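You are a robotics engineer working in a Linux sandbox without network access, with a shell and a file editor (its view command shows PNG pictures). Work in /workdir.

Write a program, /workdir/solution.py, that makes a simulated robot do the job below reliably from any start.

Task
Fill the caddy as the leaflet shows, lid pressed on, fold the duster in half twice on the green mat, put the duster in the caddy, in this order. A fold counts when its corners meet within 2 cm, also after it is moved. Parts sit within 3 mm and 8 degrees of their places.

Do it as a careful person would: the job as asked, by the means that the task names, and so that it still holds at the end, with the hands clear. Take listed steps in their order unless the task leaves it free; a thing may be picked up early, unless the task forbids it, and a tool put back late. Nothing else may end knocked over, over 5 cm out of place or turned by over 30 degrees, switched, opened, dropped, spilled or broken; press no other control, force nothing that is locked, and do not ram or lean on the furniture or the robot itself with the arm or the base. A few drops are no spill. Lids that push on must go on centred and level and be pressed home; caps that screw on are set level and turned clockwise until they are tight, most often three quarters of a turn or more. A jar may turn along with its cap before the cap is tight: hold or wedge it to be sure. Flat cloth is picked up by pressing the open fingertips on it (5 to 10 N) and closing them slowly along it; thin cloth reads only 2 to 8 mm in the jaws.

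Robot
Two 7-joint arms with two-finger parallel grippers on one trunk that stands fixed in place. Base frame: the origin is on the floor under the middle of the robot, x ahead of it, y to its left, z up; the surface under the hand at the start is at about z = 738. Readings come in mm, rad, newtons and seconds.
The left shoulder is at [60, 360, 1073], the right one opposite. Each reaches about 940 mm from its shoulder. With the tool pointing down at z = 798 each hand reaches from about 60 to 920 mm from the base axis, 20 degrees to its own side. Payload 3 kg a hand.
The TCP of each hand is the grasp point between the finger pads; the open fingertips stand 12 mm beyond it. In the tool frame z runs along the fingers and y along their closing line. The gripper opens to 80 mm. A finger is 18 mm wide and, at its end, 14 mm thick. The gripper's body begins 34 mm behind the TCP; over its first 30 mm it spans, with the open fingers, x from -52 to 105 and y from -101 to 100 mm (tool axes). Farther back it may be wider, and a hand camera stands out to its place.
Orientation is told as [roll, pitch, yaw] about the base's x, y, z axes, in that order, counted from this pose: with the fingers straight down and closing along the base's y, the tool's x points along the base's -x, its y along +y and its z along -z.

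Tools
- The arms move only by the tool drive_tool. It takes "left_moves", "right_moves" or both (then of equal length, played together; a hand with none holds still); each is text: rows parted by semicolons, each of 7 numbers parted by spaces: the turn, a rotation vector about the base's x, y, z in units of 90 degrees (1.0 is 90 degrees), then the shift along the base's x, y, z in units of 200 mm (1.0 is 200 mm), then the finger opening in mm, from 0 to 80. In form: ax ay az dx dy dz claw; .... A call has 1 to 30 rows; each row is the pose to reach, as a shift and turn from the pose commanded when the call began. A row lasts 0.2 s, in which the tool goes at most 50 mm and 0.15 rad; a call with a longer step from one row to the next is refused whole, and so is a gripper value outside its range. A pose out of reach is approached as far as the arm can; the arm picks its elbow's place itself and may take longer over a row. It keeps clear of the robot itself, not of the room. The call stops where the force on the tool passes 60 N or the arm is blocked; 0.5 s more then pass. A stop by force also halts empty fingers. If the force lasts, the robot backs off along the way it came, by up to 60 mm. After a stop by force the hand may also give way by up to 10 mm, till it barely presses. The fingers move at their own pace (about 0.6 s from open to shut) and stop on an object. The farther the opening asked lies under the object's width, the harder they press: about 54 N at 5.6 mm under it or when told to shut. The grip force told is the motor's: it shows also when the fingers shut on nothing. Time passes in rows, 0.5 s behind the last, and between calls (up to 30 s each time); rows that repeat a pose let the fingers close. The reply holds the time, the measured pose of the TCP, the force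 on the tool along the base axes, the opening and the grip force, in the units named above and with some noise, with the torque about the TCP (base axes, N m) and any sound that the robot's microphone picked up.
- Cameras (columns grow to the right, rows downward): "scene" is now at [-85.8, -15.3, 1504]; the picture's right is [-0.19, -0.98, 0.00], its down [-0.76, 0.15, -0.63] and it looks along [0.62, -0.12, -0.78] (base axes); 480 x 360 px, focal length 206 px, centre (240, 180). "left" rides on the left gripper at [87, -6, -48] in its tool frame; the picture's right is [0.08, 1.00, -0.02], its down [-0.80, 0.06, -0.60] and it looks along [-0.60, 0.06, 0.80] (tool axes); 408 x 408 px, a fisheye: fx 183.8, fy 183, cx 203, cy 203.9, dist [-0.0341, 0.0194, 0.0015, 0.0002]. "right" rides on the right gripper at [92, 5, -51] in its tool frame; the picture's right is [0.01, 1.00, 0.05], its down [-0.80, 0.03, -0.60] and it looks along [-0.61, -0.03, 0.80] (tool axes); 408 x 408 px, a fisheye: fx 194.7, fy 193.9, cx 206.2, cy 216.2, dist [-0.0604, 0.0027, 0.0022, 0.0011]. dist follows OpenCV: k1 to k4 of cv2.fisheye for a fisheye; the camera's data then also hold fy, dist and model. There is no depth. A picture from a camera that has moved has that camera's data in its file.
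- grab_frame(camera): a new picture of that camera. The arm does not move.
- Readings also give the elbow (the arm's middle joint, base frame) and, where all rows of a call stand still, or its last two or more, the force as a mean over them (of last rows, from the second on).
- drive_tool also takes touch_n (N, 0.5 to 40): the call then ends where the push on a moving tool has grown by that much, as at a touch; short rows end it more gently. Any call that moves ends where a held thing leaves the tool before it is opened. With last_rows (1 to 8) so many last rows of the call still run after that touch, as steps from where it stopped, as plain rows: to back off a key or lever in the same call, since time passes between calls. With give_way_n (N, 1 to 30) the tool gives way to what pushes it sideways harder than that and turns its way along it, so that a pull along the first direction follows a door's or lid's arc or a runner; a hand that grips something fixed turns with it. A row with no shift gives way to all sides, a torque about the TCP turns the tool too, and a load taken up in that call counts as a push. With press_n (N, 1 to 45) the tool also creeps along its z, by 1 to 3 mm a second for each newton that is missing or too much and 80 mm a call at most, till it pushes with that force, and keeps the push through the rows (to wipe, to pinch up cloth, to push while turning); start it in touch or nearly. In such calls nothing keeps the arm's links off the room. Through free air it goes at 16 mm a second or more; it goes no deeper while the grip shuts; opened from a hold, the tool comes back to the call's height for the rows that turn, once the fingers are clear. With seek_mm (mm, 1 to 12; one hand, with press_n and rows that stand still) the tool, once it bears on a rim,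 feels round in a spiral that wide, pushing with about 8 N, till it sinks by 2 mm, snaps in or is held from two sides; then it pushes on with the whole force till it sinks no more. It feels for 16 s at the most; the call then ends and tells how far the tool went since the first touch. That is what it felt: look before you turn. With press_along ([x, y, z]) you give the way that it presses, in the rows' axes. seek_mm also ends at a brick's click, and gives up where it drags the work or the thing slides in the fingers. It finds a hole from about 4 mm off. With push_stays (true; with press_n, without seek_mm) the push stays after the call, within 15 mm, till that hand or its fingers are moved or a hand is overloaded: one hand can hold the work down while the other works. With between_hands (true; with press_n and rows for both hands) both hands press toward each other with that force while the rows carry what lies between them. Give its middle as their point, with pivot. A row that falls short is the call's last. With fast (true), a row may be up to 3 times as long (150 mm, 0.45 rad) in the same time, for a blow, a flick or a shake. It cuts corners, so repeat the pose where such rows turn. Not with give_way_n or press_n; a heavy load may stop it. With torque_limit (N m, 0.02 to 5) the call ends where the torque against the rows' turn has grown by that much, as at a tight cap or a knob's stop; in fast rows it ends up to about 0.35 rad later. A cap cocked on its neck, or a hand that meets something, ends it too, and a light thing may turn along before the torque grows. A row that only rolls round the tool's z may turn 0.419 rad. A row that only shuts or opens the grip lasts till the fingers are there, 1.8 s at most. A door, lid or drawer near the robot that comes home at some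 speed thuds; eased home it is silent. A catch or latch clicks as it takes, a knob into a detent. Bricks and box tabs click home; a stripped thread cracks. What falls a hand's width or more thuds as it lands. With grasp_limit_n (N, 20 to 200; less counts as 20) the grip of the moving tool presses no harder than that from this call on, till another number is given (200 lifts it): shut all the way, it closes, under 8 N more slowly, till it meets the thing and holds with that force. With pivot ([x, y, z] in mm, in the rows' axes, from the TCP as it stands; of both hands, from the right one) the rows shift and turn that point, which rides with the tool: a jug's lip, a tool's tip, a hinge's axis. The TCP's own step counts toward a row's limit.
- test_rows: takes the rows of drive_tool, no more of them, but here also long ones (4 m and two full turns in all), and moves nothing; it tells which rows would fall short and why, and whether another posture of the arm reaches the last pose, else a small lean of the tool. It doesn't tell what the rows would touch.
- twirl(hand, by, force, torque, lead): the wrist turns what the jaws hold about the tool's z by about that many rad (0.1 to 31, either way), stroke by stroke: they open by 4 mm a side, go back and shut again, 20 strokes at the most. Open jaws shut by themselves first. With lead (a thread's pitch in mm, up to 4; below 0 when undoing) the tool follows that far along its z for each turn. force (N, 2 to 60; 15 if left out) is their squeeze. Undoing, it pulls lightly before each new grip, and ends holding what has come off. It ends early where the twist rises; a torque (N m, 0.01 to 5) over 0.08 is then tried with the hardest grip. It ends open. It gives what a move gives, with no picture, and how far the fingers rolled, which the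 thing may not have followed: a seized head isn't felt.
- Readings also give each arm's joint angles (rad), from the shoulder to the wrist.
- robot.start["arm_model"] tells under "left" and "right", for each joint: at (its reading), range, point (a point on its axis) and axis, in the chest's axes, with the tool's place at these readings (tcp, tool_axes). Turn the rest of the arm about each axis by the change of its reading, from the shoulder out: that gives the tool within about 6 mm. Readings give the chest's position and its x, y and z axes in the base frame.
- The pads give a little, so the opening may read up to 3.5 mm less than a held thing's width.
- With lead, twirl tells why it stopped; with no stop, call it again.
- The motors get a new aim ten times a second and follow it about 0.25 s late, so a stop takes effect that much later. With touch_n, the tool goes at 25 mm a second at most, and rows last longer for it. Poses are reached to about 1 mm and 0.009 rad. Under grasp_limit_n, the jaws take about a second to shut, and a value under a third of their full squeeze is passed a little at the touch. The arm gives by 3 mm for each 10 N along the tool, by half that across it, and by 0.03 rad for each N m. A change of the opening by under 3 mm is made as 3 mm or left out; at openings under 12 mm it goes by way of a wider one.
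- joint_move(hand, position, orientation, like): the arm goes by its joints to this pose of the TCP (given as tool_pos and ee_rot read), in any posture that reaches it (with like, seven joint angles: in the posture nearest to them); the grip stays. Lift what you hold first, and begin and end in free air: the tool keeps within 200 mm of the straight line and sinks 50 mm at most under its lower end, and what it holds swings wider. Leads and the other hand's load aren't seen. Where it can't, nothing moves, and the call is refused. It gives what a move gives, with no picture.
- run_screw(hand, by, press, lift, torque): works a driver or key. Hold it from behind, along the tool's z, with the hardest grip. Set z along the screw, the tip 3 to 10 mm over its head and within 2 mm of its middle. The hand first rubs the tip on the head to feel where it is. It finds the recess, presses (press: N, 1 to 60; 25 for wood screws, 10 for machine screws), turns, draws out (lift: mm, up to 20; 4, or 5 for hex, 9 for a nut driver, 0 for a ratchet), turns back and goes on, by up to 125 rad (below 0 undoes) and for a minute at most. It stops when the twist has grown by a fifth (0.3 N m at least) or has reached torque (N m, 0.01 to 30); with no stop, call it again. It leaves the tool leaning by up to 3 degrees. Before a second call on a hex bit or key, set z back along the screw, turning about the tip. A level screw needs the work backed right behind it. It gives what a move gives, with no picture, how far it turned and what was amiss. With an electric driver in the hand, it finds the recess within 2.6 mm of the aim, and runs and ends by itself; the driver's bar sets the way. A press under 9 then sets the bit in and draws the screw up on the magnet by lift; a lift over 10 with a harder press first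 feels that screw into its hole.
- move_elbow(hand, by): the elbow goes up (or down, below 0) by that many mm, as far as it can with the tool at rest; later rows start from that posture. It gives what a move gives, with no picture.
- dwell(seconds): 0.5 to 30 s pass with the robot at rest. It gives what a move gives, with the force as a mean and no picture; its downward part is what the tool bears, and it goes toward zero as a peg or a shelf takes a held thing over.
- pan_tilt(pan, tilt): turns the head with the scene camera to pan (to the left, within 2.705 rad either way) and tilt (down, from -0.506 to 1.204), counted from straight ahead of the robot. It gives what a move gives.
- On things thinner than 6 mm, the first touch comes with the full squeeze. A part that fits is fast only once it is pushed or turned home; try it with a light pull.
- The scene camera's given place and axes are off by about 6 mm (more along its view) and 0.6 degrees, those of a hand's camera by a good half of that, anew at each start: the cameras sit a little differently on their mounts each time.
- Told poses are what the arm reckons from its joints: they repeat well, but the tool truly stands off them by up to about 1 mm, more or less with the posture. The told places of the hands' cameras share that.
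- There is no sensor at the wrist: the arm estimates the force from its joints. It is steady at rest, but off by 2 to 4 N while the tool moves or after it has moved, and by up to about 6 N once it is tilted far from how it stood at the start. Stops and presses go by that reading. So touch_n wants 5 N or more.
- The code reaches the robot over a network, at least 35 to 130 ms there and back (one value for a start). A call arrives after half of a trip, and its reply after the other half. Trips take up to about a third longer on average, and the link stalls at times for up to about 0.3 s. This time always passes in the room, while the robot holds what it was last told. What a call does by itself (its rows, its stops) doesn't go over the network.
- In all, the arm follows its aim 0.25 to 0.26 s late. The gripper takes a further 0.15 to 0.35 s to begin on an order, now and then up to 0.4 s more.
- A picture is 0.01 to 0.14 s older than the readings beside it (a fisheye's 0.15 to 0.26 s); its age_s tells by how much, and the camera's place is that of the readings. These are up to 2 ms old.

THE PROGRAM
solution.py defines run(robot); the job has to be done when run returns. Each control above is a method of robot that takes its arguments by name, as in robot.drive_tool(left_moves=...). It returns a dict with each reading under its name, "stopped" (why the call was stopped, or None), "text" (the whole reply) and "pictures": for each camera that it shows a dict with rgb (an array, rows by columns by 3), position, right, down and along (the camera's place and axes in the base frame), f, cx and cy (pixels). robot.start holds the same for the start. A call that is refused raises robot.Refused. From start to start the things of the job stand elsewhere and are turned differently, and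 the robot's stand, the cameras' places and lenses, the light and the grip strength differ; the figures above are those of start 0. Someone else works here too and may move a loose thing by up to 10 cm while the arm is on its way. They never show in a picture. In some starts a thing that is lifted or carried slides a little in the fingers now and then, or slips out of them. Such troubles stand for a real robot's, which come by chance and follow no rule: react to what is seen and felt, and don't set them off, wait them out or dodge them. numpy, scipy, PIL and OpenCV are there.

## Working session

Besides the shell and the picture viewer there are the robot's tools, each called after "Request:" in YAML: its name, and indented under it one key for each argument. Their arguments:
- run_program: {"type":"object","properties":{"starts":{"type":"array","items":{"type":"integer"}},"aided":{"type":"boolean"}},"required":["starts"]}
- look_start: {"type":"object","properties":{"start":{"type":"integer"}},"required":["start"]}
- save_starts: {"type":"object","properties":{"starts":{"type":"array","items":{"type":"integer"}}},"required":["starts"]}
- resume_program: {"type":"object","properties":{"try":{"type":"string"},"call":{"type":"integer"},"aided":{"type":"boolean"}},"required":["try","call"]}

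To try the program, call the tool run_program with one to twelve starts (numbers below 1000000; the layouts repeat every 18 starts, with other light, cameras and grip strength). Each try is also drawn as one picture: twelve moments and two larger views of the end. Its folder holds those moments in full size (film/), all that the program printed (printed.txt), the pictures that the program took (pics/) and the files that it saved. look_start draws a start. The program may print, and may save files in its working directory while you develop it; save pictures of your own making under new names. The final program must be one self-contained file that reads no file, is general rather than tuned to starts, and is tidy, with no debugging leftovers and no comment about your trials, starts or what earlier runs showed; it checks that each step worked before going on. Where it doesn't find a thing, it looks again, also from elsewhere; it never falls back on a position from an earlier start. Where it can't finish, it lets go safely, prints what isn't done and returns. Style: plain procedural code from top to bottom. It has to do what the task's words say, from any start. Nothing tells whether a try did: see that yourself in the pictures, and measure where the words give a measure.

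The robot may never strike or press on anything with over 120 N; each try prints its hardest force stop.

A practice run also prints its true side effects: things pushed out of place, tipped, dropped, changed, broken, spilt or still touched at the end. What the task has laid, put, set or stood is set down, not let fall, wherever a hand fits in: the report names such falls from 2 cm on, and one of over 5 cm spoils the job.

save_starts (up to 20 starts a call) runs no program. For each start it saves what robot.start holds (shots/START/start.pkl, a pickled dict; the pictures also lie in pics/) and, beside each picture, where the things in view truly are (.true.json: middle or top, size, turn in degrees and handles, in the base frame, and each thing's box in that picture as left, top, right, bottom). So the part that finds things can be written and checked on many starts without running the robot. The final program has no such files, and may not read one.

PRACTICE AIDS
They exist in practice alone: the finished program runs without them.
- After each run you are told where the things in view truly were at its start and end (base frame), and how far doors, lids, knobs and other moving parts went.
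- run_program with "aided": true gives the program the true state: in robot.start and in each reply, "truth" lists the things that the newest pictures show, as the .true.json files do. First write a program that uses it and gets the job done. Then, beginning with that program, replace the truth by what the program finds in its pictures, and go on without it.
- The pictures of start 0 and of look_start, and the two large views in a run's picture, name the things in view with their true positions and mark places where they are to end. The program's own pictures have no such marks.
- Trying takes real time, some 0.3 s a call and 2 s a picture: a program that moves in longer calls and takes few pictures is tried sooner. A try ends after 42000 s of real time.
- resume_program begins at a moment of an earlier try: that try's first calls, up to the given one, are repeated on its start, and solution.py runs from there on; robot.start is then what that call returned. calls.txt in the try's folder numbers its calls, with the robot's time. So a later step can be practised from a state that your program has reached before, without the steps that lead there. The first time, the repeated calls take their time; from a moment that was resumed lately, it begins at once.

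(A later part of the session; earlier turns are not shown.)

View /workdir/tmp/a.png

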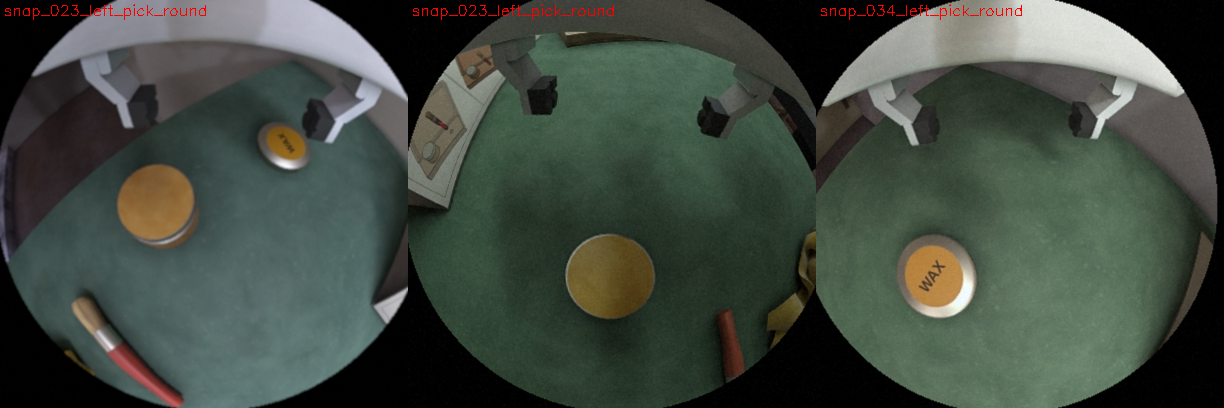

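```bash
cd /workdir && wc -l src/*.py dev/*.py && cat src/a_head.py src/b_motion.py src/c_vision.py
```

```text
   39 src/a_head.py
  160 src/b_motion.py
  108 src/c_vision.py
  225 src/d_survey.py
  329 src/e_parts.py
   28 src/g_main.py
  156 dev/base0.py
   11 dev/crop.py
   44 dev/hooks.py
   34 dev/lib.py
    8 dev/maps.py
   16 dev/sheet.py
   46 dev/vis.py
   21 dev/x_collect.py
   10 dev/x_parts.py
   11 dev/x_try.py
 1246 total
"""Fill the waxing caddy, fold the duster in half twice and lay it in the caddy.

Lengths are in mm, angles in degrees and places in the base frame.
"""
from types import SimpleNamespace

import cv2
import numpy as np
from scipy import ndimage
from scipy.optimize import least_squares
from scipy.spatial import cKDTree
from scipy.spatial.transform import Rotation

HANDS = ("left", "right")
SIDE = {"left": 1, "right": -1}
SHOULDER = {hand: np.array([60.0, 360.0 * SIDE[hand], 1073.0]) for hand in HANDS}
TOOL_DOWN = np.diag([-1.0, 1.0, -1.0])
UP = np.array([0.0, 0.0, 1.0])
TIP = 12.0  # fingertips beyond the TCP
CAMERA = np.array([90.0, 0.0, -50.0])  # about where a hand camera sits, in tool axes
BETWEEN_HANDS = (520.0, -60.0)  # a place that both hands reach with ease
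CELL = 3.0  # mesh of the map of the work place
TALL = 290.0  # height assumed for bulky things that are no part of the job

# Usual sizes of the things; the true ones differ by a factor that is measured.
RADIUS = {"tin": 26.3, "lid": 27.0, "label": 19.5, "recess": 27.0, "hole": 7.6}
HEIGHT = {"tin": 39.0, "lid": 11.0, "closed tin": 43.0, "brush": 20.0, "duster": 45.0,
          "block": 20.0, "wall": 29.0, "tray": 5.5, "recess": 11.3, "hole": 2.0}
CADDY_SIZE = (280.0, 210.0)
IN_CADDY = {"recess": (-105.0, 43.0), "hole": (-105.0, -54.2), "tray": (35.0, 0.0)}  # ahead, to the left
BRUSH_LENGTH, HANDLE_LENGTH = 118.7, 74.0

job = SimpleNamespace()  # the robot, its last readings and what has been found


class Setback(Exception):
    """An attempt at a step went wrong."""


# ---------------------------------------------------------------- geometry

def unit(vector):
    return vector / max(np.linalg.norm(vector), 1e-9)


def heading(angle):
    """The level unit vector at this bearing."""
    return np.array([np.cos(np.radians(angle)), np.sin(np.radians(angle)), 0.0])


def bearing(vector):
    return np.degrees(np.arctan2(vector[1], vector[0]))


def wrap(angle):
    return (angle + 180.0) % 360.0 - 180.0


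def apart(a, b):
    """Level distance of two places."""
    return float(np.hypot(a[0] - b[0], a[1] - b[1]))


def above(place, height):
    """The point at this height over the mat."""
    return np.array([place[0], place[1], job.table + height])


def turned(axis, angle):
    return Rotation.from_rotvec(np.radians(angle) * unit(axis)).as_matrix()


def facing(yaw, pitch=0.0, roll=0.0):
    """Tool axes; the hand camera looks along yaw, and a positive pitch raises it."""
    return Rotation.from_euler("xyz", [roll, pitch, yaw], degrees=True).as_matrix() @ TOOL_DOWN


def tilt_and_yaw(hand, point, axes):
    """Split tool axes into a level rotation vector and a yaw within the wrist's range."""
    swing = np.cross(-UP, axes[:, 2])
    tilt = unit(swing) * np.arctan2(np.linalg.norm(swing), -axes[2, 2])
    yaw = bearing(Rotation.from_rotvec(-tilt).apply(-axes[:, 0]))
    middle = bearing(point - SHOULDER[hand]) - 45 * SIDE[hand]
    return tilt, middle + wrap(yaw - middle)


def wrist_twist(hand, point, axes):
    """How far the last joint stands from the middle of its range."""
    middle = bearing(point - SHOULDER[hand]) - 45 * SIDE[hand]
    return tilt_and_yaw(hand, point, axes)[1] - middle


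def reach_left(hand, point, axes):
    """Reach to spare at this pose; below zero the arm can't take it."""
    to_wrist = point - 207 * axes[:, 2] - SHOULDER[hand]
    along = to_wrist @ axes[:, 2]
    stretch = np.hypot(along, np.linalg.norm(to_wrist - along * axes[:, 2]) - 88)
    return min(720 - stretch, (stretch - 140) / 3, 2 * (155 - abs(wrist_twist(hand, point, axes))))


# ---------------------------------------------------------------- motion

def position(hand):
    return np.array(job.readings[hand + "_tool_pos"], float)


def tool_axes(hand):
    return Rotation.from_euler("xyz", job.readings[hand + "_ee_rot"]).as_matrix() @ TOOL_DOWN


def force(hand):
    return np.array(job.readings[hand + "_wrist_force"], float)


def opening(hand):
    return float(job.readings[hand + "_grip_width"])


def row_texts(poses):
    """{hand: [(point, axes, grip), ...]} in the form that drive_tool takes."""
    texts = {}
    for hand, rows in poses.items():
        lines, last = [], np.zeros(3)
        for point, axes, grip in rows:
            turn = Rotation.from_matrix(axes @ tool_axes(hand).T).as_rotvec()
            last = turn if np.linalg.norm(turn - last) < np.pi else turn - 2 * np.pi * unit(turn)
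            numbers = [*last / (np.pi / 2), *(point - position(hand)) / 200, grip]
            lines.append(" ".join(f"{number:.5f}" for number in numbers))
        texts[hand + "_moves"] = "; ".join(lines)
    return texts


def drive(poses, **options):
    """Play {hand: [(point, axes, grip), ...]}, one pose a row; tell why it stopped early."""
    for first in range(0, len(next(iter(poses.values()))), 30):
        part = {hand: rows[first:first + 30] for hand, rows in poses.items()}
        job.readings.update(job.robot.drive_tool(**row_texts(part), **options))
        job.grip.update({hand: rows[-1][2] for hand, rows in part.items()})
        if job.readings["stopped"]:
            break
    return job.readings["stopped"]


def rows_through(stops, step=35.0, grip=None):
    """Rows along straight lines from the present poses through stops, each {hand: (point, axes)}."""
    poses = {hand: [] for hand in stops[0]}
    last = {hand: (position(hand), *tilt_and_yaw(hand, position(hand), tool_axes(hand))) for hand in poses}
    for stop in stops:
        goal = {hand: (point, *tilt_and_yaw(hand, point, axes)) for hand, (point, axes) in stop.items()}
        count = 1
        for hand in poses:
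            way, tilt, yaw = (np.linalg.norm(new - old) for new, old in zip(goal[hand], last[hand]))
            count = max(count, int(np.ceil(max(way / step, (tilt + np.radians(yaw)) / 0.125))))
        for hand in poses:
            for share in np.arange(1, count + 1) / count:
                point, tilt, yaw = (old + share * (new - old) for new, old in zip(goal[hand], last[hand]))
                axes = Rotation.from_rotvec(tilt).as_matrix() @ facing(yaw)
                poses[hand].append((point, axes, job.grip[hand] if grip is None else grip))
        last = goal
    return poses


def move(*stops, step=35.0, hold=0, grip=None, **options):
    poses = rows_through(stops, step, grip)
    return drive({hand: rows + rows[-1:] * hold for hand, rows in poses.items()}, **options)


def in_reach(*stops):
    """Whether the arms can follow the way through these stops."""
    poses = {hand: rows[::-(1 + len(rows) // 30)][::-1] for hand, rows in rows_through(stops).items()}
    return "fall short" not in job.robot.test_rows(**row_texts(poses))["text"]


def go(hand, point, axes=None, **options):
    return move({hand: (point, tool_axes(hand) if axes is None else axes)}, **options)


def go_exactly(hand, point, axes):
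    """Go to a pose and take out what is left of the error."""
    stopped = go(hand, point, axes, hold=1, step=25)
    if not stopped and np.linalg.norm(position(hand) - point) > 0.4:
        stopped = go(hand, point, axes, hold=1)
    return stopped


def shift(hands, offset, **options):
    return move({hand: (position(hand) + offset, tool_axes(hand)) for hand in hands}, **options)


def work_fingers(hands, grips, **options):
    """Stand still while the fingers go through these openings."""
    return drive({hand: [(position(hand), tool_axes(hand), grip) for grip in grips] for hand in hands}, **options)


def touch_down(hand, depth, push=6):
    """Lower the tool until it bears on something; tell whether it did."""
    return bool(go(hand, position(hand) - depth * UP, step=max(3.0, depth / 29), touch_n=push))


# ---------------------------------------------------------------- pictures

def take_picture(hand):
    """A picture from a hand camera, with its place, its axes and its tint against the mat's."""
    picture = dict(job.robot.grab_frame(camera=hand)["pictures"][hand])
    picture["tool"] = tool_axes(hand)
    picture.update(corrected_camera(picture, job.camera_error[hand]))
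    shade = np.log(cv2.GaussianBlur(picture["rgb"].astype(np.float32), (0, 0), 0.7) + 8)
    picture["tint"] = shade[..., [0, 2]] - shade[..., [1]]
    if hand not in job.mat_tint:
        grid = level_grid(above(position(hand), 0), 350, 8)
        tints = sample(picture, grid, "tint")[in_view(picture, grid) & (sample(picture, grid)[..., 1] > 35)]
        greenness = -tints[:, 0] - 0.3 * tints[:, 1]
        job.mat_tint[hand] = np.median(tints[greenness > np.percentile(greenness, 92) - 0.08], axis=0)
    picture["tint"] -= job.mat_tint[hand]
    return picture


def corrected_camera(picture, error):
    """The camera's place and axes after a shift and a turn (rad), both in tool axes."""
    axes = np.array([picture["right"], picture["down"], picture["along"]], float)
    return {"place": np.array(picture["position"], float) + picture["tool"] @ error[:3],
            "axes": Rotation.from_rotvec(picture["tool"] @ error[3:]).apply(axes)}


def project(picture, points):
    """Pixels (column, row) of points."""
    local = (points - picture["place"]) @ picture["axes"].T
    radius = np.hypot(local[..., 0], local[..., 1]) + 1e-9
    angle = np.minimum(np.arctan2(radius, local[..., 2]), 1.5)
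    scale = angle * np.polyval([*picture["dist"][::-1], 1.0], angle ** 2) / radius
    return local[..., :2] * scale[..., None] * [picture["f"], picture["fy"]] + [picture["cx"], picture["cy"]]


def in_view(picture, points):
    """Which points lie in the lens's circle and are not hidden by the hand."""
    size = np.array(picture["rgb"].shape[1::-1])
    local = (points - picture["place"]) @ picture["tool"]
    inside = np.linalg.norm(project(picture, points) - size / 2, axis=-1) < 0.475 * size.min()
    return inside & (-local[..., 0] < 1.12 * local[..., 2])


def level_grid(centre, half, cell):
    """A square of level points round centre; the first index runs along x, the second along y."""
    steps = np.arange(-round(half / cell), round(half / cell) + 1) * cell
    x, y = np.meshgrid(centre[0] + steps, centre[1] + steps, indexing="ij")
    return np.stack([x, y, np.full_like(x, centre[2])], -1)


def sample(picture, grid, layer="rgb"):
    """What the picture shows at a grid of points."""
    pixels = project(picture, grid).astype(np.float32)
    return cv2.remap(picture[layer].astype(np.float32), pixels[..., 0], pixels[..., 1], cv2.INTER_LINEAR)


def is_mat(tint):
    return (tint[..., 0] < 0.09) & (np.abs(tint[..., 1]) < 0.16)


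def is_yellow(tint):
    return (tint[..., 0] > 0.14) & (tint[..., 1] < -0.16)


def redness(tint):
    return tint[..., 0] + 0.8 * np.minimum(tint[..., 1], 0)


def largest_patch(mask):
    labels, count = ndimage.label(mask)
    return labels == 1 + np.bincount(labels.ravel())[1:].argmax() if count else mask


def peak(score):
    return np.unravel_index(score.argmax(), score.shape)


def correlate(image, kernel):
    return cv2.filter2D(image.astype(np.float32), -1, kernel.astype(np.float32))


def circle_scores(picture, grid, radii):
    """For each radius, how clear (0 to 1) a level circle is round each point of the grid."""
    cell = grid[1, 0, 0] - grid[0, 0, 0]
    view = cv2.GaussianBlur(np.log(sample(picture, grid) + 12), (0, 0), max(0.75 / cell, 0.6))
    slope = np.gradient(view, axis=0) + 1j * np.gradient(view, axis=1)
    edges = in_view(picture, grid) * (slope ** 2).sum(-1) / ((np.abs(slope) ** 2).sum(-1) + 0.002 * cell)
    offsets = level_grid(np.zeros(3), max(radii) + 4 * cell, cell) @ [1, 1j, 0]
    scores = []
    for radius in radii:
        ring = np.exp(-((np.abs(offsets) - radius) / max(cell, 0.7)) ** 2)
        ring = ring / ring.sum() * np.exp(2j * np.angle(offsets))
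        scores.append(correlate(edges.real, ring.real) + correlate(edges.imag, ring.imag))
    return np.array(scores)


def find_circle(picture, near, radius, within):
    """The centre of a level circle of about this radius at the height of near, or None."""
    grid = level_grid(near, within + 1.2 * radius + 4, 0.5)
    scores = circle_scores(picture, grid, np.arange(0.82 * radius, 1.2 * radius, 0.5))
    scores *= np.linalg.norm(grid - near, axis=-1) <= within
    if scores.max() < 0.55:
        return None
    size, i, j = peak(scores)
    window = np.s_[i - 2:i + 3, j - 2:j + 3]
    weight = np.maximum(scores[size][window] - 0.85 * scores.max(), 0)[..., None]
    return (grid[window] * weight).sum((0, 1)) / weight.sum()
```

```bash
cd /workdir && cat src/d_survey.py
```

```text
# ---------------------------------------------------------------- the work place

def survey():
    """Look over the whole mat with both hand cameras, from other places each time, and map it."""
    job.surveys += 1
    pictures = []
    move({hand: (above(position(hand), max(position(hand)[2] - job.table, 200)), tool_axes(hand)) for hand in HANDS})
    for x, y, spread, pitch in ((690, -160, 230, -8), (560, 60, 230, 0), (470, -70, 350, 15)):
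        middle = above((x, y), 380) + 30 * heading(110 * job.surveys)
        move({hand: (middle + [0, spread * SIDE[hand], 0], facing(0, pitch)) for hand in HANDS}, step=45, hold=1, grip=80)
        pictures += [take_picture(hand) for hand in HANDS]
    park(*HANDS)
    map_work_place(pictures)
    return pictures


def park(*hands):
    move({hand: (above((480, 420 * SIDE[hand]), 330), facing(0)) for hand in hands}, step=45)


def open_spot(near, room):
    """A spot of bare mat near a place, with this much room round it if there is."""
    space = np.minimum(ndimage.distance_transform_edt(job.free) * CELL, room)
    return above(job.grid[peak(space - 0.15 * np.linalg.norm(job.grid - above(near, 0), axis=-1))], 0)


def feel_table():
    """Find the height of the mat by touch."""
    pictures = survey()
    travel("right", above(open_spot(BETWEEN_HANDS, 130), TIP + 35), facing(0), grip=0)
    if not touch_down("right", 75):
        raise Setback("the mat was not felt")
    job.table = position("right")[2] - TIP
    shift(["right"], 110 * UP, grip=80)
    map_work_place(pictures)


def map_work_place(pictures):
    """Find the mat, its free part, the caddy, the duster, the loose parts and what else is in the way."""
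    grid = job.grid = level_grid(above((650, -50), 0), 750, CELL)
    views = [(in_view(picture, grid), sample(picture, grid, "tint")) for picture in pictures]
    looks = np.maximum(sum(seen for seen, _ in views), 1)
    free = sum(seen & is_mat(tint) for seen, tint in views) > 0
    free = job.free = largest_patch(ndimage.binary_opening(free, iterations=2))
    if free.sum() * CELL ** 2 < 350 ** 2:
        raise Setback("the green mat is not in view")
    corners = cv2.boxPoints(cv2.minAreaRect(grid[free][:, :2].astype(np.float32)))
    job.mat = np.array([above(corner, 0) for corner in corners])
    taken = ~free & (depth_inside(job.mat, grid) > 12) & np.any([seen for seen, _ in views], axis=0)

    if job.caddy is None:
        warmth = np.min([np.where(seen, tint[..., 0], 1) for seen, tint in views], axis=0)
        job.caddy = rough_caddy(grid, free, taken * np.minimum(warmth, 0.4))
    near_mat = ndimage.distance_transform_edt(~free) * CELL < 25
    in_caddy = depth_inside(caddy_outline(), grid) > -15
    likely = taken & (near_mat | in_caddy)
    job.guesses = {}
    for name in ("tin", "lid"):
        level = grid + height_of(name) * UP
        rings = sum(circle_scores(picture, level, [job.scale * RADIUS[name]])[0] for picture in pictures)
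        yellow = sum(in_view(picture, level) & is_yellow(sample(picture, level, "tint")) for picture in pictures)
        yellow = np.minimum(ndimage.uniform_filter(yellow / looks, 7), 0.6)
        job.guesses[name] = best_places(grid, likely * yellow * rings / (looks + 0.5))
    level = grid + HEIGHT["brush"] / 2 * UP
    red = sum(in_view(picture, level) * redness(sample(picture, level, "tint")) for picture in pictures) / looks
    job.guesses["brush"] = best_places(grid, likely * (ndimage.gaussian_filter(red, 1.2) - 0.5 * ndimage.gaussian_filter(red, 8)))

    yellow = sum(seen & is_yellow(tint) for seen, tint in views) / looks > 0.6
    duster = largest_patch(ndimage.binary_opening(ndimage.binary_closing(taken & yellow), iterations=2))
    job.things = {"duster": grid[::2, ::2][duster[::2, ::2]] + HEIGHT["duster"] * UP}
    taken &= ~in_caddy & ~ndimage.binary_dilation(duster, iterations=3)
    bulky = ndimage.binary_opening(taken, iterations=18)
    bulky = ndimage.binary_dilation(bulky, iterations=18, mask=ndimage.binary_opening(taken, iterations=2))
    inward = ndimage.distance_transform_edt(bulky) * CELL
    job.things["others"] = (grid + np.minimum(40 + 3 * inward, TALL)[..., None] * UP)[::3, ::3][bulky[::3, ::3]]
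    small = ndimage.binary_opening(taken & ~bulky)
    job.things["parts"] = grid[::2, ::2][small[::2, ::2]] + HEIGHT["tin"] * UP
    sideways = max(job.mat[1] - job.mat[0], job.mat[2] - job.mat[1], key=lambda edge: abs(unit(edge)[1]))
    sideways = sideways * np.sign(sideways @ (job.caddy.centre - job.mat.mean(0)))
    beyond = (grid - job.mat.mean(0) - sideways / 2) @ unit(sideways)
    fence = grid[::4, ::4][((abs(beyond - 62) < 6) & (depth_inside(job.mat, grid) > -70))[::4, ::4]]
    job.things["beside the mat"] = np.concatenate([fence + height * UP for height in range(20, 221, 40)])


def depth_inside(outline, points):
    """How far points lie inside a convex outline; below zero outside."""
    depths = []
    for corner, following in zip(outline, np.roll(outline, -1, axis=0)):
        normal = unit(np.cross(UP, following - corner))
        depths.append((points - corner) @ normal * np.sign((outline.mean(0) - corner) @ normal))
    return np.min(depths, axis=0)


def rectangle(centre, yaw, length, width):
    return np.array([centre + a * length / 2 * heading(yaw) + b * width / 2 * heading(yaw + 90)
                     for a, b in ((1, 1), (-1, 1), (-1, -1), (1, -1))])


def best_places(grid, score, count=3):
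    """The highest peaks of a score, best first."""
    places = []
    for _ in range(count):
        places.append(grid[peak(score)])
        job.dbg = getattr(job, 'dbg', []) + [round(float(score.max()), 2)]
        score = np.where(np.linalg.norm(grid - places[-1], axis=-1) < 60, -1, score)
    return places


def rough_caddy(grid, free, warmth):
    """Middle and yaw of the caddy, as the best wood-coloured rectangle of its size with mat round it."""
    offsets = level_grid(np.zeros(3), 230, CELL)
    best = (-np.inf,)
    for yaw in range(-90, 90, 4):
        depth = depth_inside(rectangle(np.zeros(3), yaw, *CADDY_SIZE), offsets)
        inside, rim = np.clip(depth + 15, 0, 25), np.clip(20 - abs(depth + 20), 0, None)
        score = correlate(free, rim / rim.sum()) + correlate(8 * warmth - 4 * free, inside / inside.sum())
        if score.max() > best[0]:
            best = (score.max(), grid[peak(score)], yaw)
    return SimpleNamespace(centre=best[1], yaw=best[2])


def caddy_outline():
    return rectangle(job.caddy.centre, job.caddy.yaw, *(job.scale * np.array(CADDY_SIZE)))


def caddy_place(name, height=0.0):
    ahead, left = job.scale * np.array(IN_CADDY[name])
    return above(job.caddy.centre + ahead * heading(job.caddy.yaw) + left * heading(job.caddy.yaw + 90), height)


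def height_of(name):
    return job.scale * HEIGHT[name]


def forget(place, radius):
    """Take a part off the map of what is in the way."""
    for name in ("parts", "duster"):
        points = job.things[name]
        job.things[name] = points[np.linalg.norm(points[:, :2] - place[:2], axis=1) > radius]


# ---------------------------------------------------------------- keeping clear

def ground(points):
    """Height of the caddy's surface at these places; zero on the mat."""
    tray = depth_inside(rectangle(caddy_place("tray"), job.caddy.yaw, *[job.scale * CADDY_SIZE[1]] * 2), points)
    return np.select([tray > 9, tray > -3, depth_inside(caddy_outline(), points) > 0],
                     [height_of("tray"), height_of("wall"), height_of("block")], 0.0)


def obstacles():
    """Points on the tops of all things that a hand could meet."""
    grid = level_grid(above(job.caddy.centre, 0), 200, 8).reshape(-1, 3)
    return np.concatenate([(grid + ground(grid)[:, None] * UP)[ground(grid) > 0], *job.things.values(), *job.stowed])


def stow(seat, radius, top):
    """Note that a part stands in the caddy."""
    job.stowed += [level_grid(caddy_place(seat, height), radius, radius / 2).reshape(-1, 3)
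                   for height in np.arange(top, 25, -20)]


def hand_boxes(grip, load=None):
    """Fingertips, fingers, body, camera, wrist and load as (low, high) corners in tool axes."""
    return np.array([[[-9, -grip / 2 - 14, -12], [9, grip / 2 + 14, TIP]],
                     [[-13, -grip / 2 - 40, -34], [13, grip / 2 + 40, -12]],
                     [[-45, -101, -120], [40, 101, -34]],
                     [[40, -28, -80], [108, 28, -33]],
                     [[-60, -60, -280], [60, 60, -120]]] + ([load.box] if load else []))


def clearance(point, axes, boxes, points):
    """Least distance of points from the boxes of a hand at a pose; below zero inside."""
    local = (points - point) @ axes
    local = local[(np.abs(local[:, :2]) < 150).all(1)]
    gaps = np.abs(local[:, None] - boxes.mean(1)) - (boxes[:, 1] - boxes[:, 0]) / 2
    return gaps.max(-1).min(initial=100)


def ranked_poses(hand, choices, grip, load=None):
    """The (point, axes) of choices (point, axes, drawback) that the hand can take, best first."""
    points, boxes, ranked = obstacles(), hand_boxes(grip, load), []
    yaw_now = tilt_and_yaw(hand, position(hand), tool_axes(hand))[1]
    for point, axes, drawback in choices:
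        spare = reach_left(hand, point, axes)
        room = clearance(point, axes, boxes, points) if spare > 5 else -np.inf
        if room > -6:
            turn = abs(tilt_and_yaw(hand, point, axes)[1] - yaw_now)
            ranked.append((3 * min(room, 20) + min(spare, 50) - 0.1 * turn - drawback, point, axes))
    return [entry[1:] for entry in sorted(ranked, key=lambda entry: -entry[0])]


def route(hand, point, axes):
    """Stops that lead up, across and down to a pose; a load is carried as low as can be."""
    load = job.load.get(hand)
    points, boxes = obstacles(), hand_boxes(opening(hand), load)
    ends = [(position(hand), tool_axes(hand)), (point, axes)]
    for rise in (0, 15, 30, 50, 75, 110, 160, 220, 280):
        height = rise + (load.height + 10 if load else 100)
        stops = [{hand: (above(end, max(height, end[2] - job.table)), end_axes)} for end, end_axes in ends]
        across = rows_through(stops)[hand][len(rows_through(stops[:1])[hand]) - 1:]
        if min(clearance(*row[:2], boxes, points) for row in across) > 10:
            break
    return stops + [{hand: (point, axes)}]


def travel(hand, point, axes, **options):
    stopped = move(*route(hand, point, axes), step=25 if hand in job.load else 40, **options)
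    if stopped or np.linalg.norm(position(hand) - point) > 10:
        raise Setback(stopped or f"the {hand} hand did not arrive")


def travel_to_best(hand, poses, back=0.0, **options):
    """Go to the first of the poses that the arm can get to, or that far above it; give the pose."""
    for _ in range(10):
        if not poses:
            break
        point, axes = poses[0]
        if in_reach(*route(hand, point + back * UP, axes), {hand: (point, axes)}):
            travel(hand, point + back * UP, axes, **options)
            return point, axes
        poses = sorted(poses[1:], key=lambda pose: np.sum(pose[1] * axes) > 2.85)  # unlike poses first
    raise Setback(f"a place is out of the {hand} hand's reach")
```

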